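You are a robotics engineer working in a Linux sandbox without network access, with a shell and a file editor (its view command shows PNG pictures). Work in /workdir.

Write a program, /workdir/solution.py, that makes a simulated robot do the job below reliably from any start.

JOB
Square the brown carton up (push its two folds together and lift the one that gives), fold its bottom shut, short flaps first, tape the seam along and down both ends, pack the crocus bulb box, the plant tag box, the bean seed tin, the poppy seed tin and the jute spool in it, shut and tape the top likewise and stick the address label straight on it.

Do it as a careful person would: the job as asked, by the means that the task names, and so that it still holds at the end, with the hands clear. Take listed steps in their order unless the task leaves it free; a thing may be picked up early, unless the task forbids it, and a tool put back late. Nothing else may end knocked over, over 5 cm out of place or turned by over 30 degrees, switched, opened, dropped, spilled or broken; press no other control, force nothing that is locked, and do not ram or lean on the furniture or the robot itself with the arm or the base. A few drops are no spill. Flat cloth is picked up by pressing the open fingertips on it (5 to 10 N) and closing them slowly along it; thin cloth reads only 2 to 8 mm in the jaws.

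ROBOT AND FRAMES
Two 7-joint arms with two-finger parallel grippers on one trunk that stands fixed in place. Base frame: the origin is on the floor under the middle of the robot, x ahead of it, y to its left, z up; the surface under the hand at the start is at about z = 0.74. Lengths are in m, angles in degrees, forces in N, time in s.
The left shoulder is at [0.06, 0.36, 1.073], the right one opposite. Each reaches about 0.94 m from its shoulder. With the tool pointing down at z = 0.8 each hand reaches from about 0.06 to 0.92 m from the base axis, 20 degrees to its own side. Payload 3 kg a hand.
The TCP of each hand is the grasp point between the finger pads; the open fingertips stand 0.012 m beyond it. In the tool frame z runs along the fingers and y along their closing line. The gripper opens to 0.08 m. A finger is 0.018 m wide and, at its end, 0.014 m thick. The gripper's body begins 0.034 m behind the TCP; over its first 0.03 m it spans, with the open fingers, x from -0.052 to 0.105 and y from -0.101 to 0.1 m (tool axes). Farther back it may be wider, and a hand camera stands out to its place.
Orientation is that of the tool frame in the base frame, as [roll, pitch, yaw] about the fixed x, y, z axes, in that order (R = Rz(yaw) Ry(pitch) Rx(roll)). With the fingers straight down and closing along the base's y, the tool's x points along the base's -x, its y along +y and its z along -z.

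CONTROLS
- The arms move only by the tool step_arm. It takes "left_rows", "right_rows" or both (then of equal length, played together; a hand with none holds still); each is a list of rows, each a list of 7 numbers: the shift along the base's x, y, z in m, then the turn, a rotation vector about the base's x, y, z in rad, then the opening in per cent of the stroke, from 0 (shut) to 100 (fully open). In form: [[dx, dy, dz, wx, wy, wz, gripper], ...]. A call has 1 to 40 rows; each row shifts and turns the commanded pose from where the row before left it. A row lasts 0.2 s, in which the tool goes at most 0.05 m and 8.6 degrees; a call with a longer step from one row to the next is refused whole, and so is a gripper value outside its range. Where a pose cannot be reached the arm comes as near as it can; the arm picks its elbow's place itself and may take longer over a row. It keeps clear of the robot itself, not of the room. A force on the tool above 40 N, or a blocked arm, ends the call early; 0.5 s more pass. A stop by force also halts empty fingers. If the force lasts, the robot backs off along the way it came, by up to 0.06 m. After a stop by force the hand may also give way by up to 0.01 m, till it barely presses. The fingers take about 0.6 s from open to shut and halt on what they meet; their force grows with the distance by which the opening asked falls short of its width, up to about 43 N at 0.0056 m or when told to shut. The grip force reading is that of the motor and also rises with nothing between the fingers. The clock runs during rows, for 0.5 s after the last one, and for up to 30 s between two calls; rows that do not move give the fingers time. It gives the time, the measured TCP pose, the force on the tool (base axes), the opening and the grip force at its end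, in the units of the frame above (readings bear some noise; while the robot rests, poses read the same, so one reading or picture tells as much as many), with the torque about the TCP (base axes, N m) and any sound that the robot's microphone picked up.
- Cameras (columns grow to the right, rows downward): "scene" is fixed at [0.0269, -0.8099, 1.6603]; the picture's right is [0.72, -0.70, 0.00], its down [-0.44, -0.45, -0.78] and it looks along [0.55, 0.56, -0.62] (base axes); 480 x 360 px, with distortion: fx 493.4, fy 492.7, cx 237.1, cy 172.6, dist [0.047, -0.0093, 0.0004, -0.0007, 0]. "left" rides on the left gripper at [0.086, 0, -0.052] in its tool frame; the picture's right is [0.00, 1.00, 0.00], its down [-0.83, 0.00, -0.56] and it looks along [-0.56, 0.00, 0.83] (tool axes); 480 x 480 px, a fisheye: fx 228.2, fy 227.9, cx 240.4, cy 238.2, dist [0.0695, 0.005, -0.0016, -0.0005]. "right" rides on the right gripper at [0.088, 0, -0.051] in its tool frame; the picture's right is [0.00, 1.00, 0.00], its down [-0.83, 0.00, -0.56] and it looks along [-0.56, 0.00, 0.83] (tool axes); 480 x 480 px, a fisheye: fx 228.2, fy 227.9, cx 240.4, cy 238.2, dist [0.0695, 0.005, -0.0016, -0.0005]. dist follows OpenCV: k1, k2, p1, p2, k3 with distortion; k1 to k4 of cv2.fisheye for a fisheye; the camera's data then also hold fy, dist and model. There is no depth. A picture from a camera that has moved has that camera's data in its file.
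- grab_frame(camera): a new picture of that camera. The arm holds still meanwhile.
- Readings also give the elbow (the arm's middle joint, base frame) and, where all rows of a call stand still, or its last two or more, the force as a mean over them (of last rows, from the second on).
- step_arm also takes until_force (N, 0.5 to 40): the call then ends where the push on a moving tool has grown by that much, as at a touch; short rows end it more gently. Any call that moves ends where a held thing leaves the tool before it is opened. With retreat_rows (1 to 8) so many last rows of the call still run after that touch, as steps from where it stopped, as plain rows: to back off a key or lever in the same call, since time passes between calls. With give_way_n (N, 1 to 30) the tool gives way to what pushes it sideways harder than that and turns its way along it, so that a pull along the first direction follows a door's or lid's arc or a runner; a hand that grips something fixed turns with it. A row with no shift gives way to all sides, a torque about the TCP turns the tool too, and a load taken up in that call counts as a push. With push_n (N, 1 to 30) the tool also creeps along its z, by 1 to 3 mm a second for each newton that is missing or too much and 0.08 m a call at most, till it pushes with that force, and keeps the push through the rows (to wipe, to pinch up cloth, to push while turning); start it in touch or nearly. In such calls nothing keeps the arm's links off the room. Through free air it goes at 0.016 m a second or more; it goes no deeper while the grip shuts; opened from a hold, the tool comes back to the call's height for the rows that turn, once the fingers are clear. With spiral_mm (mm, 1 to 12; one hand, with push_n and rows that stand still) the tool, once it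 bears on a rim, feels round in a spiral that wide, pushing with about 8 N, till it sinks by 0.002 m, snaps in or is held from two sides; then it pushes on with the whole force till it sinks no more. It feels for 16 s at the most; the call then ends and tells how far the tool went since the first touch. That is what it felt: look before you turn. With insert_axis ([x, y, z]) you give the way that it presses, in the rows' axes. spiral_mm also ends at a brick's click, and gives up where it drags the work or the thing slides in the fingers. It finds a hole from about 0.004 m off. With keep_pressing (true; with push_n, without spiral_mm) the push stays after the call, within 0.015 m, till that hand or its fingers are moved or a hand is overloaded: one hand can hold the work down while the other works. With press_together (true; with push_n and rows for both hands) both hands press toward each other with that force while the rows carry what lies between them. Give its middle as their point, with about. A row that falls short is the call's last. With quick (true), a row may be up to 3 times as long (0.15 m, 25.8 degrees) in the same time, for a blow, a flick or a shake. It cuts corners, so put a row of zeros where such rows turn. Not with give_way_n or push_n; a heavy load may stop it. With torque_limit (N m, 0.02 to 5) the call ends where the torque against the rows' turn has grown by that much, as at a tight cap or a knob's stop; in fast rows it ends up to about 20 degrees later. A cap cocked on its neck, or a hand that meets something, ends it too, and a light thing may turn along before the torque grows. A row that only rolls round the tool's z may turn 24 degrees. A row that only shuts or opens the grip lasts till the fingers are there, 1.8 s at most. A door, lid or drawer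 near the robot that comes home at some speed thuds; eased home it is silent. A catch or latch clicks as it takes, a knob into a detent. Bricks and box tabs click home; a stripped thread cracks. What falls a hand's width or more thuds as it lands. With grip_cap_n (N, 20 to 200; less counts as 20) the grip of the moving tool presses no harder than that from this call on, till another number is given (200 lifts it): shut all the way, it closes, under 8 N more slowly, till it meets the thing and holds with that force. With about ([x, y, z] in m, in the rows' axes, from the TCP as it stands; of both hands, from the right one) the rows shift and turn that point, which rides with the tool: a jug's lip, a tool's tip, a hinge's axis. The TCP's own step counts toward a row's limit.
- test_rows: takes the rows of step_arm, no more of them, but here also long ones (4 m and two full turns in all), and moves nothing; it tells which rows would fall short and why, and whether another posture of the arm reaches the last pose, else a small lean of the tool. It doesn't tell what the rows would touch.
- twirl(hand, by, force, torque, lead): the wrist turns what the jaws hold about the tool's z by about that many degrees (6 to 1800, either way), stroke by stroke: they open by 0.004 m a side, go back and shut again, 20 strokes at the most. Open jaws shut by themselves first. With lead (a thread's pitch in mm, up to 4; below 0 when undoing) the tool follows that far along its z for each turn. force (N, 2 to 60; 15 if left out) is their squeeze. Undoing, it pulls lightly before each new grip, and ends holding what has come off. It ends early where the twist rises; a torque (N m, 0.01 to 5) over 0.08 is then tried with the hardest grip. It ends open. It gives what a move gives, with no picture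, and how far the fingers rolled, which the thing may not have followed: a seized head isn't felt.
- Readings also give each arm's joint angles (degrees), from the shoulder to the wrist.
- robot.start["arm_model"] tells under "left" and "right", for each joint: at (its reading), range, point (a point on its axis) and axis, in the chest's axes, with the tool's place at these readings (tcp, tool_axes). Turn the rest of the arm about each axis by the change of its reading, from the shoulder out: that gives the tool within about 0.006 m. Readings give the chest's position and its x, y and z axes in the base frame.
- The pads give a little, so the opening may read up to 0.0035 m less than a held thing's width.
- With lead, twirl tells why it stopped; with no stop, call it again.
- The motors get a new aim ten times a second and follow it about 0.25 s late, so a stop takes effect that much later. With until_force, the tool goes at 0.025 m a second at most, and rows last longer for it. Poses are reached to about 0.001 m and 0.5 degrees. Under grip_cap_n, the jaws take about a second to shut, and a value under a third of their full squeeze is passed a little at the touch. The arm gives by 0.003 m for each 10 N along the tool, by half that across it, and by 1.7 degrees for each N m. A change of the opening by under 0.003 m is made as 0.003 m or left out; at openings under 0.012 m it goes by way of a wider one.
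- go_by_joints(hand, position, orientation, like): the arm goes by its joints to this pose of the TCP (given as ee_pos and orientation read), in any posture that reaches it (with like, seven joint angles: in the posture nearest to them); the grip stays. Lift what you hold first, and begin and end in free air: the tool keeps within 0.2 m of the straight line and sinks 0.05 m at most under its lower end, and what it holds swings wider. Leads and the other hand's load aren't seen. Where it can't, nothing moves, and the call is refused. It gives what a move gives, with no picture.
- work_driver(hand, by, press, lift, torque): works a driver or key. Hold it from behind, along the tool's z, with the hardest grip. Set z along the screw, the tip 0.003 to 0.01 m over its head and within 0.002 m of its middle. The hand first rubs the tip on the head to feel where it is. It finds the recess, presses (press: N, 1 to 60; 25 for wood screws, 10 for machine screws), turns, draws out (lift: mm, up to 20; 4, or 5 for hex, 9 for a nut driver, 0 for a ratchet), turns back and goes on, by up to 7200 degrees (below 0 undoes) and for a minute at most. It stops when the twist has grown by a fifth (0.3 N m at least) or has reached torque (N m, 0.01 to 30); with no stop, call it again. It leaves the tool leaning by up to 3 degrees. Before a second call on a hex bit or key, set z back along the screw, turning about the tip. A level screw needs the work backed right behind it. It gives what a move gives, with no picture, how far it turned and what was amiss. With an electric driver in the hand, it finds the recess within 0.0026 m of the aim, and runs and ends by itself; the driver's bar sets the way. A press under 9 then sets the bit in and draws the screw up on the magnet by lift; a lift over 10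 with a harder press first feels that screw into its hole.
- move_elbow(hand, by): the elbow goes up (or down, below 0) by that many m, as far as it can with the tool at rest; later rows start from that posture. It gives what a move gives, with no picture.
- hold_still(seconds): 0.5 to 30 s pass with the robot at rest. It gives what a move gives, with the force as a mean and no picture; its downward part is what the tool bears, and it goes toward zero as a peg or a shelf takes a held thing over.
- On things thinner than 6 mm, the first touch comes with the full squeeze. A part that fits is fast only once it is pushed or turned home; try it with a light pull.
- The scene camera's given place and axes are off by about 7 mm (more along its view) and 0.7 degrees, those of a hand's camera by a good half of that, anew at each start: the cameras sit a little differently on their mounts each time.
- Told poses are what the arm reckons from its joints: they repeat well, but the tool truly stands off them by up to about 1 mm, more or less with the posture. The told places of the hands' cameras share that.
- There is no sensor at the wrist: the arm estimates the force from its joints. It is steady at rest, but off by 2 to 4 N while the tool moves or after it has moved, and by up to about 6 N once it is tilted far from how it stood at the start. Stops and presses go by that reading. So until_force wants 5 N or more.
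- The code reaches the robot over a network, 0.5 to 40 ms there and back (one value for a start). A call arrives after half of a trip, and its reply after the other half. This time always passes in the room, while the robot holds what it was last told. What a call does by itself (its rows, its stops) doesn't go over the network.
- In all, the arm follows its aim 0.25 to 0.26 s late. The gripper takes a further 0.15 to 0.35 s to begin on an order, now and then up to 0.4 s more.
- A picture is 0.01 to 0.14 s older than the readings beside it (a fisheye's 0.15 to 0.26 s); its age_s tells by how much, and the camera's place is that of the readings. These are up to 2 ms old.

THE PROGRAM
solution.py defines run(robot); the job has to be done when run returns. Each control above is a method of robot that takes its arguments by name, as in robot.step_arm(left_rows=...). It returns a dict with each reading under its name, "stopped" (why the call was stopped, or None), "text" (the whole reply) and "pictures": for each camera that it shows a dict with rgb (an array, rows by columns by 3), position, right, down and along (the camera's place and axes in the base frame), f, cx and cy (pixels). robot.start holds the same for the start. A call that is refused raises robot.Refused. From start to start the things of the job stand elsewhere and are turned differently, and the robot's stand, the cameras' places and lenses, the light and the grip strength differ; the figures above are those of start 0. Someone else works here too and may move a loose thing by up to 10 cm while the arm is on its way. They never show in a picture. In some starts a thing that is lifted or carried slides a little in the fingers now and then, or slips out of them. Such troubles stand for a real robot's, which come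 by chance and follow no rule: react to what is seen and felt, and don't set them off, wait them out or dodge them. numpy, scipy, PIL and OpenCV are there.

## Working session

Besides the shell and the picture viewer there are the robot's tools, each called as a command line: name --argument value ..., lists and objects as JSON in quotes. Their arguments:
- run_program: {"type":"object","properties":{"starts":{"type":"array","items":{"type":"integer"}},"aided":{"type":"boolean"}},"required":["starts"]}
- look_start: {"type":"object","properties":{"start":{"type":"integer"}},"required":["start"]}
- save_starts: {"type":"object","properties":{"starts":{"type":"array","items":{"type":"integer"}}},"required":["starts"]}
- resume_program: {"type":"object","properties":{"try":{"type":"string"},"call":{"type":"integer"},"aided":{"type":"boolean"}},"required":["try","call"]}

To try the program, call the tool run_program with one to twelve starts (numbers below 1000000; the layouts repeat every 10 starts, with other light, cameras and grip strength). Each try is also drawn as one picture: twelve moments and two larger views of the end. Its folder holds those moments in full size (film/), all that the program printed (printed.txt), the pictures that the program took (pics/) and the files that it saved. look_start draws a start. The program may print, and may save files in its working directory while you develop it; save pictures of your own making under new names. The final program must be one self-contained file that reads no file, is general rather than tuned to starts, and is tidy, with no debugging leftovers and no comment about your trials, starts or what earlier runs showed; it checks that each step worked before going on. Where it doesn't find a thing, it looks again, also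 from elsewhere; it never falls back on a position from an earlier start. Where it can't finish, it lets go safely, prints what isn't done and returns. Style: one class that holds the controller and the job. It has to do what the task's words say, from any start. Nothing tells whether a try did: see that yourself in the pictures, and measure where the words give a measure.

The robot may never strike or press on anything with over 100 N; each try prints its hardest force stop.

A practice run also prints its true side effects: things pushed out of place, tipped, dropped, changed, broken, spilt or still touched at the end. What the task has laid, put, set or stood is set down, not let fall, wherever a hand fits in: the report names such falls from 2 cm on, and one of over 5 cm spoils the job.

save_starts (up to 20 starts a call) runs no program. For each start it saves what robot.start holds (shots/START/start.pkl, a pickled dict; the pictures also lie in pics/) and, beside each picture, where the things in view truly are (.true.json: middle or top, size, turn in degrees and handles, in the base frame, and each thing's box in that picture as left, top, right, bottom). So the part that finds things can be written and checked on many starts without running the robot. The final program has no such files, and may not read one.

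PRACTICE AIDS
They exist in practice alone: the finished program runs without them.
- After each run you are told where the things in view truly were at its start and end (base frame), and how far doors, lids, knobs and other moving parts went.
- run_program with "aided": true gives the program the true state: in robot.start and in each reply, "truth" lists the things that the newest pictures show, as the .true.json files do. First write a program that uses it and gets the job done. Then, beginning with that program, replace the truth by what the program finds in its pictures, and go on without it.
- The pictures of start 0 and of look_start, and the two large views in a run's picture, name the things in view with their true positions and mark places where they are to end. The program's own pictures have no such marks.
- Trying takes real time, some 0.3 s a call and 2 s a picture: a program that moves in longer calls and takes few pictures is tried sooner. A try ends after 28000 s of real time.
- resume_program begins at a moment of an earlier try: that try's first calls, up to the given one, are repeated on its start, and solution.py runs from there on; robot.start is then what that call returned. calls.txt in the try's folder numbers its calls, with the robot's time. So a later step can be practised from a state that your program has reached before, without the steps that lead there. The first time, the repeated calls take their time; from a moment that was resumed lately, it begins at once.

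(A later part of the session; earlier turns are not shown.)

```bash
        depth = good.size[2] / 2 - 0.006 if good.axis == 0 else 0.0
        for (spin, askew, width, cost), tilt in itertools.product(ways, (0, 12, -12, 24, -24, 36, -36)):
            needed = width * cosd(askew) + 0.02 * abs(sind(askew)) + abs(askew) * 0.0004
            if needed > STROKE - 0.008:
                continue
            square, turn = (about(UP, spin + off) @ DOWN @ about(ACROSS, tilt) for off in (0, askew))
            place = foot + UP * (good.size[2] - depth - abs(tilt) * 0.0001)
            place[:2] -= 0.005 * turn[:2, 2]
            if good.axis is None and not tilt and not askew:
                place += turn[:, 0] * 0.010
            opening = min(100, (needed + 0.024) / STROKE * 100)
            yield (cost + abs(tilt) / 8 + abs(askew) / 5 + 0.3 * turn[0, 0], (place, turn, opening),
                   (good_parts(good)[0] - place) @ square)

    def free_spots(self, name):
        """The boxes go to the ends and two round things to the sides; the third round thing shares
        the far end with the flat box."""
        if name.endswith("box"):
            return ["near" if name.startswith("crocus") else "far"]
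        return [spot for spot in ("left", "right", "far")
                if all(other.endswith("box") for other, _ in self.spots[spot])]

    def delivery(self, carton, hand, spot, corners):
        """The lowest pose in which a hand can hold a good over its spot in the carton."""
        foot, along, left = axes(carton)
        out = {"near": -along, "far": along, "left": left, "right": -left}[spot]
        if spot in ("near", "far"):
            turn, room, farthest, lowest = pointing(-UP, -out), LONG / 2, 0.048, 0.074
        else:
            turn, room, farthest, lowest = leaning(-out, 15, left * SIDE[hand]), WIDE / 2, 0.04, 0.058
        points = corners @ turn.T
        under = 2 * CARD + sum(height for _, height in self.spots[spot])
        return (foot + out * min(farthest, room - 0.008 - max(points @ out))
                + UP * max(lowest, under + 0.002 - min(points[:, 2])), turn, 0)

    def plan_pick(self, carton, names, hands, margin):
        """The easiest way to pack one of these goods with the carton standing there, or None."""
        plans = []
        for name in names:
            hits = relief(self.surroundings(but=name) + carton_parts(carton), margin)
            for hand, (cost, pose, corners) in itertools.product(hands, self.grasps(self.goods[name])):
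                if not all(in_reach(hand, pose[0] + UP * lift, pose[1]) for lift in (0, 0.2)):
                    continue
                for spot in self.free_spots(name):
                    place, turn, _ = self.delivery(carton, hand, spot, corners)
                    if all(in_reach(hand, place + UP * lift, turn) for lift in (0, 0.17)):
                        plans.append((cost, name, hand, pose, corners, spot, hits))
                        break
        for cost, name, hand, pose, corners, spot, hits in sorted(plans, key=lambda plan: plan[0]):
            if not hits(hand_points(pose)):
                return SimpleNamespace(name=name, hand=hand, pose=pose, corners=corners, spot=spot)
        return None

    def plan_packing(self):
        """The next pick, and where the carton has to stand for it."""
        carton = self.carton
        hits = relief(self.surroundings(), 0.008)
        stands = [altered(carton, x=self.place.x, y=self.place.y + aside, yaw=0.0)
                  for aside in (0, 0.04, -0.05, 0.08, -0.09, -0.13)]
        stands = [carton] + [stand for stand in stands if not any(
            hits(self.footprint(blend(carton, stand, share), (-0.115, -0.08), (0.115, 0.08)))
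            for share in (0.5, 1))]
        for margin, stand in itertools.product((0.012, 0.004), stands):
            plan = self.plan_pick(stand, self.goods, SIDE, margin)
            if plan:
                return stand, plan
        raise RuntimeError("no hand can get at the " + " or the ".join(self.goods))

    def pack_one(self):
        stand, plan = self.plan_packing()
        if stand is not self.carton:
            self.shift_carton(stand)
            return
        hand, name = plan.hand, plan.name
        other = LEFT if hand == RIGHT else RIGHT
        self.hop({**self.parked(other), **self.raised({hand: (*plan.pose[:2], 100)}, 0.245)}, 0.245)
        self.see_good(name, hand)
        plan = (self.plan_pick(stand, [name], [hand], 0.008)
                or self.plan_pick(stand, [name], [hand], 0.0))
        if not plan:
            return
        taking = {hand: plan.pose}
        self.hop(shifted(taking, UP * 0.06), 0.245)
        self.move(taking, speed=0.015)
        self.grip(0, hand, grip_cap_n=20)
        width = self.width(hand)
        if width < 0.015:
            raise RuntimeError(f"the {name} is not in the fingers")
        laying = {hand: self.delivery(stand, hand, plan.spot, plan.corners)}
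        self.move(shifted(self.here(hand), UP * 0.04), speed=0.015)
        self.hop(self.raised(laying, 0.23), 0.245, speed=0.035)
        self.move(shifted(laying, UP * 0.06), speed=0.02)
        self.move(laying, speed=0.008)
        self.grip((width + 0.011) / STROKE * 100, hand)
        self.spots[plan.spot].append((name, self.goods.pop(name).size[2]))
        self.move(self.raised(self.here(hand), 0.245), speed=0.025)
        self.see_carton(stand)

    # ---------------------------------------------------------------- labelling

    def take_label(self):
        """Pinches the end of the label that stands out from its feeder, and peels it off."""
        def pinching(back, lift, pitch, opening):
            foot, along, left = axes(self.label)
            point = foot - along * (LABEL_LONG / 2 - 0.016 + back) + UP * (LABEL_HEIGHT + lift)
            return {RIGHT: tips_at(point, leaning(-along, 90 - pitch, -left), opening)}

        self.hop({**self.parked(LEFT), **pinching(0.07, 0.15, 60, 100)}, 0.25)
        self.see_label()
        self.travel(pinching(0.04, 0.04, 42, 32), pinching(0.035, 0, 36, 32), speed=0.02)
        self.move(pinching(0, 0, 36, 32), speed=0.008)
        self.move(pinching(0, 0.007, 36, 14), speed=0.003)
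        self.move(pinching(0, 0.013, 36, 0), pinching(0, 0.013, 36, 0), speed=0.003, grip_cap_n=200)
        self.move(pinching(-0.01, 0.06, 36, 0), speed=0.006)
        self.move(pinching(-0.01, 0.14, 40, 0), speed=0.012)

    def stick_label(self):
        """Lays the label along the seam, far edge first, frees the finger and presses it down."""
        carton = self.carton
        _, along, left = axes(carton)
        top = carton_top(carton)

        def laying(slope, lift=0.0, back=0.0, opening=0):
            point = (top + along * (LABEL_LONG / 2 - 0.005 - back) + UP * (0.001 + lift)
                     + 0.076 * (UP * sind(slope) - along * cosd(slope)) + 0.022 * unit(UP - along))
            return {RIGHT: tips_at(point, leaning(-along, 45, -left), opening)}

        self.take_label()
        self.travel(laying(55, 0.06), speed=0.025)
        self.move(laying(55), speed=0.01)
        self.move(*map(laying, steps(55, 0, 9)), laying(0, -0.002), speed=0.007)
        self.hold_aside(carton, 0.05)
        self.move(laying(0, 0.003, 0, 12))
        self.move(laying(0, 0.003, 0.03, 12), laying(0, 0.04, 0.05, 12), speed=0.004)
        self.let_go_aside(carton)
        for ahead in (0.038, 0.0, -0.038):
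            pressing = {RIGHT: tips_at(top + along * ahead - UP * 0.004, pointing(-UP, -along), 40)}
            self.hop(shifted(pressing, UP * 0.025), top[2] - TABLE + 0.05)
            self.move(pressing, speed=0.007)
        self.see_carton(carton)

    # ---------------------------------------------------------------- the job

    def work(self):
        self.survey()
        self.choose_place()
        self.open_tube(108)
        self.stand_up()
        self.square_tube()
        self.fold_short_flaps()
        self.fold_long_flaps()
        self.tape_seam()
        self.tip_on_end()
        self.tip_upright()
        self.spread_long_flaps()
        while self.goods:
            self.pack_one()
        if self.off_place(self.carton):
            self.shift_carton(altered(self.carton, **vars(self.place)))
        self.fold_short_flaps()
        self.fold_long_flaps()
        self.tape_seam()
        self.stick_label()


def run(robot):
    Packer(robot).work()
EOF
```

```text
(no output)
```

```bash
cd /workdir; ls; ls src dev runs | head -100
```

```text
dev
pics
runs
shots
solution.py
src
start0
v
dev:
base.py
e1.py
k1.py
kin.py
last.sh
lay.py
lib.py
vis.py

runs:
002_start9
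003_start0
004_start0
005_start0
006_start6
007_start6
008_start6
009_start6
010_start6
011_start6
012_start6
013_start6
014_start6
015_start6
016_start6
017_start6
018_start6
019_start6
020_start6
021_start6
022_start6
023_start6
024_start6
025_start6
026_start6
027_start6
028_start6
029_start6
030_start6
031_start6
032_start6
033_start6
034_start6
035_start6
036_start6
037_start6
038_start6
039_start6
040_start6
041_start6
042_start6

src:
a_head.py
c_motion.py
e_job.py
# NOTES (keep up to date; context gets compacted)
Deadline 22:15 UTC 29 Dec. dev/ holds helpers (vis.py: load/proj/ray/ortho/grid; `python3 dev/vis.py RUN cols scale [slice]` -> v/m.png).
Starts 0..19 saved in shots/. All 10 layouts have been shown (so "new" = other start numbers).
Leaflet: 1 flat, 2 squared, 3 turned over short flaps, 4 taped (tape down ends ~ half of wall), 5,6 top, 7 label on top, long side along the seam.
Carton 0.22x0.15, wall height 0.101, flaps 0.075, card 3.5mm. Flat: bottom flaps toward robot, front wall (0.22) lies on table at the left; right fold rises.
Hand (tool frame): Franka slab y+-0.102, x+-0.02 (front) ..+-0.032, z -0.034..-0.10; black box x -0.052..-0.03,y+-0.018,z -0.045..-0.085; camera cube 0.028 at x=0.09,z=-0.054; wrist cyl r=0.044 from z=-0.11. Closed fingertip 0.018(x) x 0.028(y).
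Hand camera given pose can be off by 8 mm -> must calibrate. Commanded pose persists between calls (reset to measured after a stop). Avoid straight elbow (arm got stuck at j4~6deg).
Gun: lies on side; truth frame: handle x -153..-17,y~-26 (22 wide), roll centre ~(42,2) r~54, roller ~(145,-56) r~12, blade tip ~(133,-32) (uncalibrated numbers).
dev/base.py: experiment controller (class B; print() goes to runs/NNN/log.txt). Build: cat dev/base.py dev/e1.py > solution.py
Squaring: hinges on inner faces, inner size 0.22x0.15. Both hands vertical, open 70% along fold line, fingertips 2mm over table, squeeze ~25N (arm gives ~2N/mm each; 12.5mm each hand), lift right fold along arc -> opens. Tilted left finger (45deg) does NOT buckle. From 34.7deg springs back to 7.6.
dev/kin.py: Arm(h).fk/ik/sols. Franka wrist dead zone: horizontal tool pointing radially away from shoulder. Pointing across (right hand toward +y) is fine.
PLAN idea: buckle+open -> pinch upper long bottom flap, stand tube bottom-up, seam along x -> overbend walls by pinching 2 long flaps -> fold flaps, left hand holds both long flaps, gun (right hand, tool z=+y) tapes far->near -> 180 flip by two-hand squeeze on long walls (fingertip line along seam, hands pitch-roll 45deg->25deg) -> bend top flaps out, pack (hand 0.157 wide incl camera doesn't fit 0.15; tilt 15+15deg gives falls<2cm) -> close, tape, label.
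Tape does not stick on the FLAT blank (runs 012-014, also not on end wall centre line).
NO time creep seen (run 018; run 017 was propped by finger). Wall springback lying: max 34.7->7.6, 79.6->25.5, 109->46.8. Forces 1-3 N after buckle. Opening to 79 w left tilt 26 works (015), to 109 by lifting left side (016, end state call 38).
```

```bash
cd /workdir; cat src/a_head.py; cat src/c_motion.py
```

```text
"""Square up, tape, pack and label a carton with two arms.

Lengths are in metres and angles in degrees. A pose is (position, rotation, opening in per cent);
a stop is a dict from hand to pose. The carton's seam points away from the robot while it is
worked on, so its short flaps are called near and far, and its long flaps left and right.
"""
import itertools
from types import SimpleNamespace

import cv2
import numpy as np
from scipy.optimize import least_squares
from scipy.spatial.transform import Rotation

LEFT, RIGHT = "left", "right"
SIDE = {LEFT: 1, RIGHT: -1}
AHEAD, ACROSS, UP = np.eye(3)
DOWN = np.diag([-1.0, 1.0, -1.0])

# The robot.
SHOULDER = {LEFT: np.array([0.06, 0.36, 1.073]), RIGHT: np.array([0.06, -0.36, 1.073])}
WRIST_BACK, WRIST_ASIDE, ARM_REACH = 0.207, 0.088, 0.706
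TIP, HALF_FINGER, STROKE = 0.012, 0.009, 0.08
BODY = 0.034                                    # from the grasp point back to the gripper's body
HAND_BOXES = [((-0.03, -0.102, -0.10), (0.03, 0.102, -BODY)),
              ((-0.052, -0.018, -0.085), (-0.03, 0.018, -0.045)),
              ((0.074, -0.016, -0.07), (0.106, 0.016, -0.038)),
              ((-0.055, -0.055, -0.26), (0.055, 0.055, -0.11))]

# The things.
TABLE = 0.74
LONG, WIDE, WALL, FLAP, CARD = 0.22, 0.15, 0.101, 0.075, 0.0035
HALF_TUBE = WALL / 2 + FLAP
FLAPS = ("right", "far", "left", "near")
LYING, UPRIGHT, ON_END = "lying", "upright", "on end"
GOODS = {"crocus bulb box": (0.070, 0.050, 0.040), "plant tag box": (0.085, 0.036, 0.024),
         "bean seed tin": (0.050, 0.050, 0.032), "poppy seed tin": (0.044, 0.044, 0.028),
         "jute spool": (0.044, 0.044, 0.040)}
LABEL_LONG, LABEL_WIDE, LABEL_HEIGHT = 0.114, 0.076, 0.075
GUN_GRIP_HEIGHT = 0.031
ROLLER = np.array([-0.185, -0.0325, 0.002])     # the gun's roller, in the frame of the hand on it


def sind(angle):
    return np.sin(np.radians(angle))


def cosd(angle):
    return np.cos(np.radians(angle))


def unit(vector):
    return np.asarray(vector, float) / np.linalg.norm(vector)


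def wrap(angle, period=360):
    return (angle + period / 2) % period - period / 2


def steps(first, last, size):
    """Even steps of at most that size from first (left out) to last."""
    return np.linspace(first, last, int(np.ceil(abs(last - first) / size + 1e-9)) + 1)[1:]


def about(axis, angle):
    return Rotation.from_rotvec(np.asarray(axis) * np.radians(angle)).as_matrix()


def altered(thing, **changes):
    return SimpleNamespace(**{**vars(thing), **changes})


def axes(thing):
    """The thing's place on the table, its heading, and the direction to the left of that."""
    along = np.array([cosd(thing.yaw), sind(thing.yaw), 0.0])
    return np.array([thing.x, thing.y, TABLE]), along, np.cross(UP, along)


def blend(first, last, share):
    """The first thing, moved and sheared that share of the way to the last."""
    keys = [key for key in ("x", "y", "yaw", "shear") if key in vars(first)]
    return altered(first, **{key: (1 - share) * getattr(first, key) + share * getattr(last, key)
                             for key in keys})


def pointing(fingers, camera):
    """The rotation of a hand whose fingers point one way and whose camera stands out another."""
    z = unit(fingers)
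    x = unit(camera - z * (camera @ z))
    return np.column_stack([x, np.cross(z, x), z])


def leaning(toward, lean, camera):
    """The rotation of a hand that points down and leans toward a level direction."""
    return pointing(-UP * cosd(lean) - toward * sind(lean), camera)


def tips_at(point, turn, opening):
    return point - TIP * turn[:, 2], turn, opening


def tips_on(point, normal, turn, opening):
    """The pose in which an edge of the fingertips touches a face at that point."""
    return tips_at(point + normal * HALF_FINGER * abs(turn[:, 0] @ normal), turn, opening)


def shifted(stop, by=0.0, opening=None):
    return {hand: (place + by, turn, jaw if opening is None else opening)
            for hand, (place, turn, jaw) in stop.items()}


def lean_and_spin(hand, turn):
    """Splits a rotation into a lean from the vertical and a spin within the wrist's range."""
    axis = np.cross(-UP, turn[:, 2])
    lean = axis / max(np.linalg.norm(axis), 1e-9) * np.arccos(np.clip(-turn[2, 2], -1, 1))
    rest = Rotation.from_rotvec(-lean).as_matrix() @ turn @ DOWN
    middle = -50 * SIDE[hand]
    return lean, middle + wrap(np.degrees(np.arctan2(rest[1, 0], rest[0, 0])) - middle)


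def in_reach(hand, place, turn):
    arm = place - WRIST_BACK * turn[:, 2] - SHOULDER[hand]
    along = arm @ turn[:, 2]
    spin = lean_and_spin(hand, turn)[1] * -SIDE[hand]
    return (np.hypot(along, np.sqrt(arm @ arm - along ** 2) - WRIST_ASIDE) < ARM_REACH
            and -60 <= spin <= 200)


def block(middle, *edges):
    """The corners of a block with these three edges."""
    return middle + np.array(list(itertools.product((-0.5, 0.5), repeat=3))) @ np.array(edges)


def drum(middle, axis, radius):
    """Points on the rims of a cylinder; the axis is as long as the cylinder."""
    first = unit(np.cross(axis, axis[[1, 2, 0]] * (1, 2, 3) + 1e-3))
    angles = np.arange(0, 360, 20)[:, None]
    rim = radius * (first * cosd(angles) + np.cross(unit(axis), first) * sind(angles))
    return middle + np.vstack([rim + axis / 2, rim - axis / 2])


def filled(low, high, spacing=0.012):
    """A grid of points that fills a box."""
    lines = [np.linspace(a, b, int((b - a) / spacing) + 2) for a, b in zip(low, high)]
    return np.stack(np.meshgrid(*lines), -1).reshape(-1, 3)


def hinges(carton):
    """For each flap, in the tube's own frame: the middle of its wall, its outward normal, and
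    the way along the wall."""
    slant = np.array([cosd(carton.shear), sind(carton.shear), 0.0])
    walls = {"left": (slant * WIDE / 2, ACROSS, AHEAD * LONG),
             "far": (AHEAD * LONG / 2, np.cross(slant, UP), slant * WIDE)}
    walls["right"], walls["near"] = ((-middle, -out, way) for middle, out, way in walls.values())
    return {name: (middle + out * CARD / 2, out, way) for name, (middle, out, way) in walls.items()}


def hinge_height(name):
    return WALL / 2 - (CARD if name in ("near", "far") else 0.0)


def flap_axes(out, angle, up=UP):
    """The way along a flap from its hinge, and its outer normal; 0 is upright and 90 is shut."""
    return up * cosd(angle) - out * sind(angle), out * cosd(angle) + up * sind(angle)


def carton_middle(carton):
    """The middle of the walls of an upright carton."""
    return axes(carton)[0] + UP * ((WALL + CARD) / 2 if carton.taped else HALF_TUBE)


def carton_top(carton):
    return carton_middle(carton) + UP * (WALL + CARD) / 2


def flap_hinge(carton, name):
    """The middle of an upper flap's hinge on an upright carton, and its wall's outward normal."""
    middle, out, _ = hinges(carton)[name]
    turn = about(UP, carton.yaw)
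    return carton_middle(carton) + turn @ middle + UP * hinge_height(name), turn @ out


def carton_parts(carton):
    """The corners of the twelve panels."""
    panels = []
    for name, (middle, out, way) in hinges(carton).items():
        panels.append(block(middle, way, UP * WALL, out * CARD))
        for up, angle in ((UP, getattr(carton, name)), (-UP, 90 * carton.taped)):
            along, normal = flap_axes(out, angle, up)
            panels.append(block(middle + up * hinge_height(name) + along * FLAP / 2,
                                way, along * FLAP, normal * CARD))
    tipped = {UPRIGHT: np.eye(3), LYING: about(AHEAD, 90), ON_END: about(ACROSS, -90)}
    panels = np.array(panels) @ (about(UP, carton.yaw) @ tipped[carton.stance]).T
    return list(panels + axes(carton)[0] - UP * panels[::3 if carton.stance != UPRIGHT else 1, :, 2].min())


def good_parts(good):
    foot, along, left = axes(good)
    edges = np.array([along, left, UP]) * np.array(good.size)[:, None]
    middle = foot + edges[2] / 2
    if good.axis is None:
        return [block(middle, *edges)]
    return [drum(middle, edges[good.axis], good.size[1] / 2)]


def gun_parts(gun):
    """Handle, tape roll and roller arm of the tape gun, whose place is that of the grip on it."""
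    foot, along, left = axes(gun)
    middle = foot + UP * (GUN_GRIP_HEIGHT - 0.002)
    return [block(middle - along * 0.05, along * 0.135, left * 0.022, UP * 0.03),
            drum(middle + along * 0.078 + left * 0.026, UP * 0.052, 0.054),
            block(middle + along * 0.165 - left * 0.015, along * 0.07, left * 0.06, UP * 0.056)]


def feeder_parts(label):
    foot, along, left = axes(label)
    return [block(foot + along * 0.026 + UP * LABEL_HEIGHT / 2, along * 0.118, left * 0.12,
                  UP * LABEL_HEIGHT),
            block(foot + UP * LABEL_HEIGHT, along * LABEL_LONG, left * LABEL_WIDE, UP * 0.001)]


def relief(parts, margin):
    """A function that counts the points lying under the top of a part or within a margin of it."""
    cell, corner = 0.004, np.array([0.2, -1.0])
    heights = np.full((300, 450), TABLE, np.float32)
    for part in sorted(parts, key=lambda part: part[:, 2].max()):
        outline = np.round((part[:, 1::-1] - corner[::-1]) / cell).astype(np.int32)
        cv2.fillConvexPoly(heights, cv2.convexHull(outline), float(part[:, 2].max() + 0.004))
    size = 2 * round(margin / cell) + 1
    heights = cv2.dilate(heights, cv2.getStructuringElement(cv2.MORPH_ELLIPSE, (size, size)))

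    def hits(points):
        index = np.round((points[:, :2] - corner) / cell).astype(int)
        index = np.clip(index, 0, np.array(heights.shape) - 1)
        return int(np.sum(points[:, 2] < heights[index[:, 0], index[:, 1]]))
    return hits


HAND_POINTS = np.vstack([filled(*box) for box in HAND_BOXES])


def hand_points(pose):
    place, turn, opening = pose
    gap = opening / 200 * STROKE
    finger = np.vstack([filled((-HALF_FINGER, gap, -0.012), (HALF_FINGER, gap + 0.014, TIP), 0.008),
                        filled((-HALF_FINGER, gap, -BODY), (HALF_FINGER, gap + 0.034, -0.016))])
    return place + np.vstack([HAND_POINTS, finger, finger * (1, -1, 1)]) @ turn.T


class Packer:
    """Drives both arms through the job."""

    def __init__(self, robot):
        self.robot = robot
        self.reply = robot.start
        self.aim = {hand: (*self.measured(hand), 100) for hand in SIDE}
        self.mounts = {hand: np.zeros(6) for hand in SIDE}
        self.table_edge = self.place = self.carton = self.gun = self.gun_home = self.label = None
        self.goods = {}
        self.spots = {"near": [], "far": [], "left": [], "right": []}

    # ---------------------------------------------------------------- moving

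    def measured(self, hand):
        turn = Rotation.from_euler("xyz", self.reply[hand + "_orientation"], degrees=True)
        return np.array(self.reply[hand + "_ee_pos"]), turn.as_matrix()

    def width(self, hand):
        return self.reply[hand + "_grip_width"]

    def force(self, hand):
        return np.array(self.reply[hand + "_contact_force"])

    def here(self, *hands):
        return {hand: self.aim[hand] for hand in hands}

    def move(self, *stops, speed=0.04, turning=7.0, **options):
        """Goes straight from stop to stop, at so many metres and degrees a row. Tells whether a
        touch that was asked for ended it early, and raises RuntimeError if anything else did."""
        aim, rows = dict(self.aim), []
        hands = sorted({hand for stop in stops for hand in stop})
        for stop in stops:
            goal = {**aim, **stop}
            ways = {hand: np.r_[goal[hand][0] - aim[hand][0],
                                Rotation.from_matrix(goal[hand][1] @ aim[hand][1].T).as_rotvec()]
                    for hand in hands}
            count = max(max(np.linalg.norm(way[:3]) / speed,
                            np.degrees(np.linalg.norm(way[3:])) / turning) for way in ways.values())
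            count = max(1, int(np.ceil(count - 1e-6)))
            rows += [{hand: [*map(float, ways[hand] / count), float(goal[hand][2])]
                      for hand in hands}] * count
            aim = goal
        for first in range(0, len(rows), 40):
            batch = rows[first:first + 40]
            self.reply = self.robot.step_arm(
                **{hand + "_rows": [row[hand] for row in batch] for hand in hands}, **options)
            stopped = self.reply["stopped"]
            if stopped or "out of reach" in self.reply["text"]:
                for hand in hands:
                    self.aim[hand] = (*self.measured(hand), batch[0][hand][6])
                if stopped and "until_force" in options:
                    return True
                raise RuntimeError(f"a move ended early ({stopped or 'out of reach'})")
        self.aim = aim
        return False

    def grip(self, opening, *hands, **options):
        self.move(shifted(self.here(*hands), opening=opening), **options)

    def travel(self, *stops, speed=0.045):
        """Moves through free air, turning each wrist the way round that its range allows."""
        path, aim = [], dict(self.aim)
        for stop in stops:
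            ends = {hand: [(pose[0], *lean_and_spin(hand, pose[1])) for pose in (aim[hand], goal)]
                    for hand, goal in stop.items()}
            count = max(max(np.linalg.norm(b[0] - a[0]) / speed,
                            (np.degrees(np.linalg.norm(b[1] - a[1])) + abs(b[2] - a[2])) / 8)
                        for a, b in ends.values())
            for share in steps(0, 1, 1 / max(count, 1)):
                path.append({})
                for hand, (a, b) in ends.items():
                    place, lean, spin = (p + share * (q - p) for p, q in zip(a, b))
                    turn = Rotation.from_rotvec(lean).as_matrix() @ about(UP, spin) @ DOWN
                    path[-1][hand] = (place, turn, stop[hand][2])
            aim.update(stop)
        self.move(*path, speed=speed, turning=8.3)

    def raised(self, stop, height):
        """The stop with each hand lifted to at least that height over the table."""
        return {hand: (place + UP * max(0.0, TABLE + height - place[2]), turn, jaw)
                for hand, (place, turn, jaw) in stop.items()}

    def hop(self, stop, height, speed=0.045):
        """Travels to a stop by way of that height over the table."""
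        self.travel(self.raised(self.here(*stop), height), self.raised(stop, height), stop,
                    speed=speed)

    def parked(self, hand):
        """A pose out of the other hand's way, from which the camera sees its side of the table."""
        return {hand: (np.array([0.64, -0.12 + 0.34 * SIDE[hand], TABLE + 0.32]), DOWN, 100)}
```

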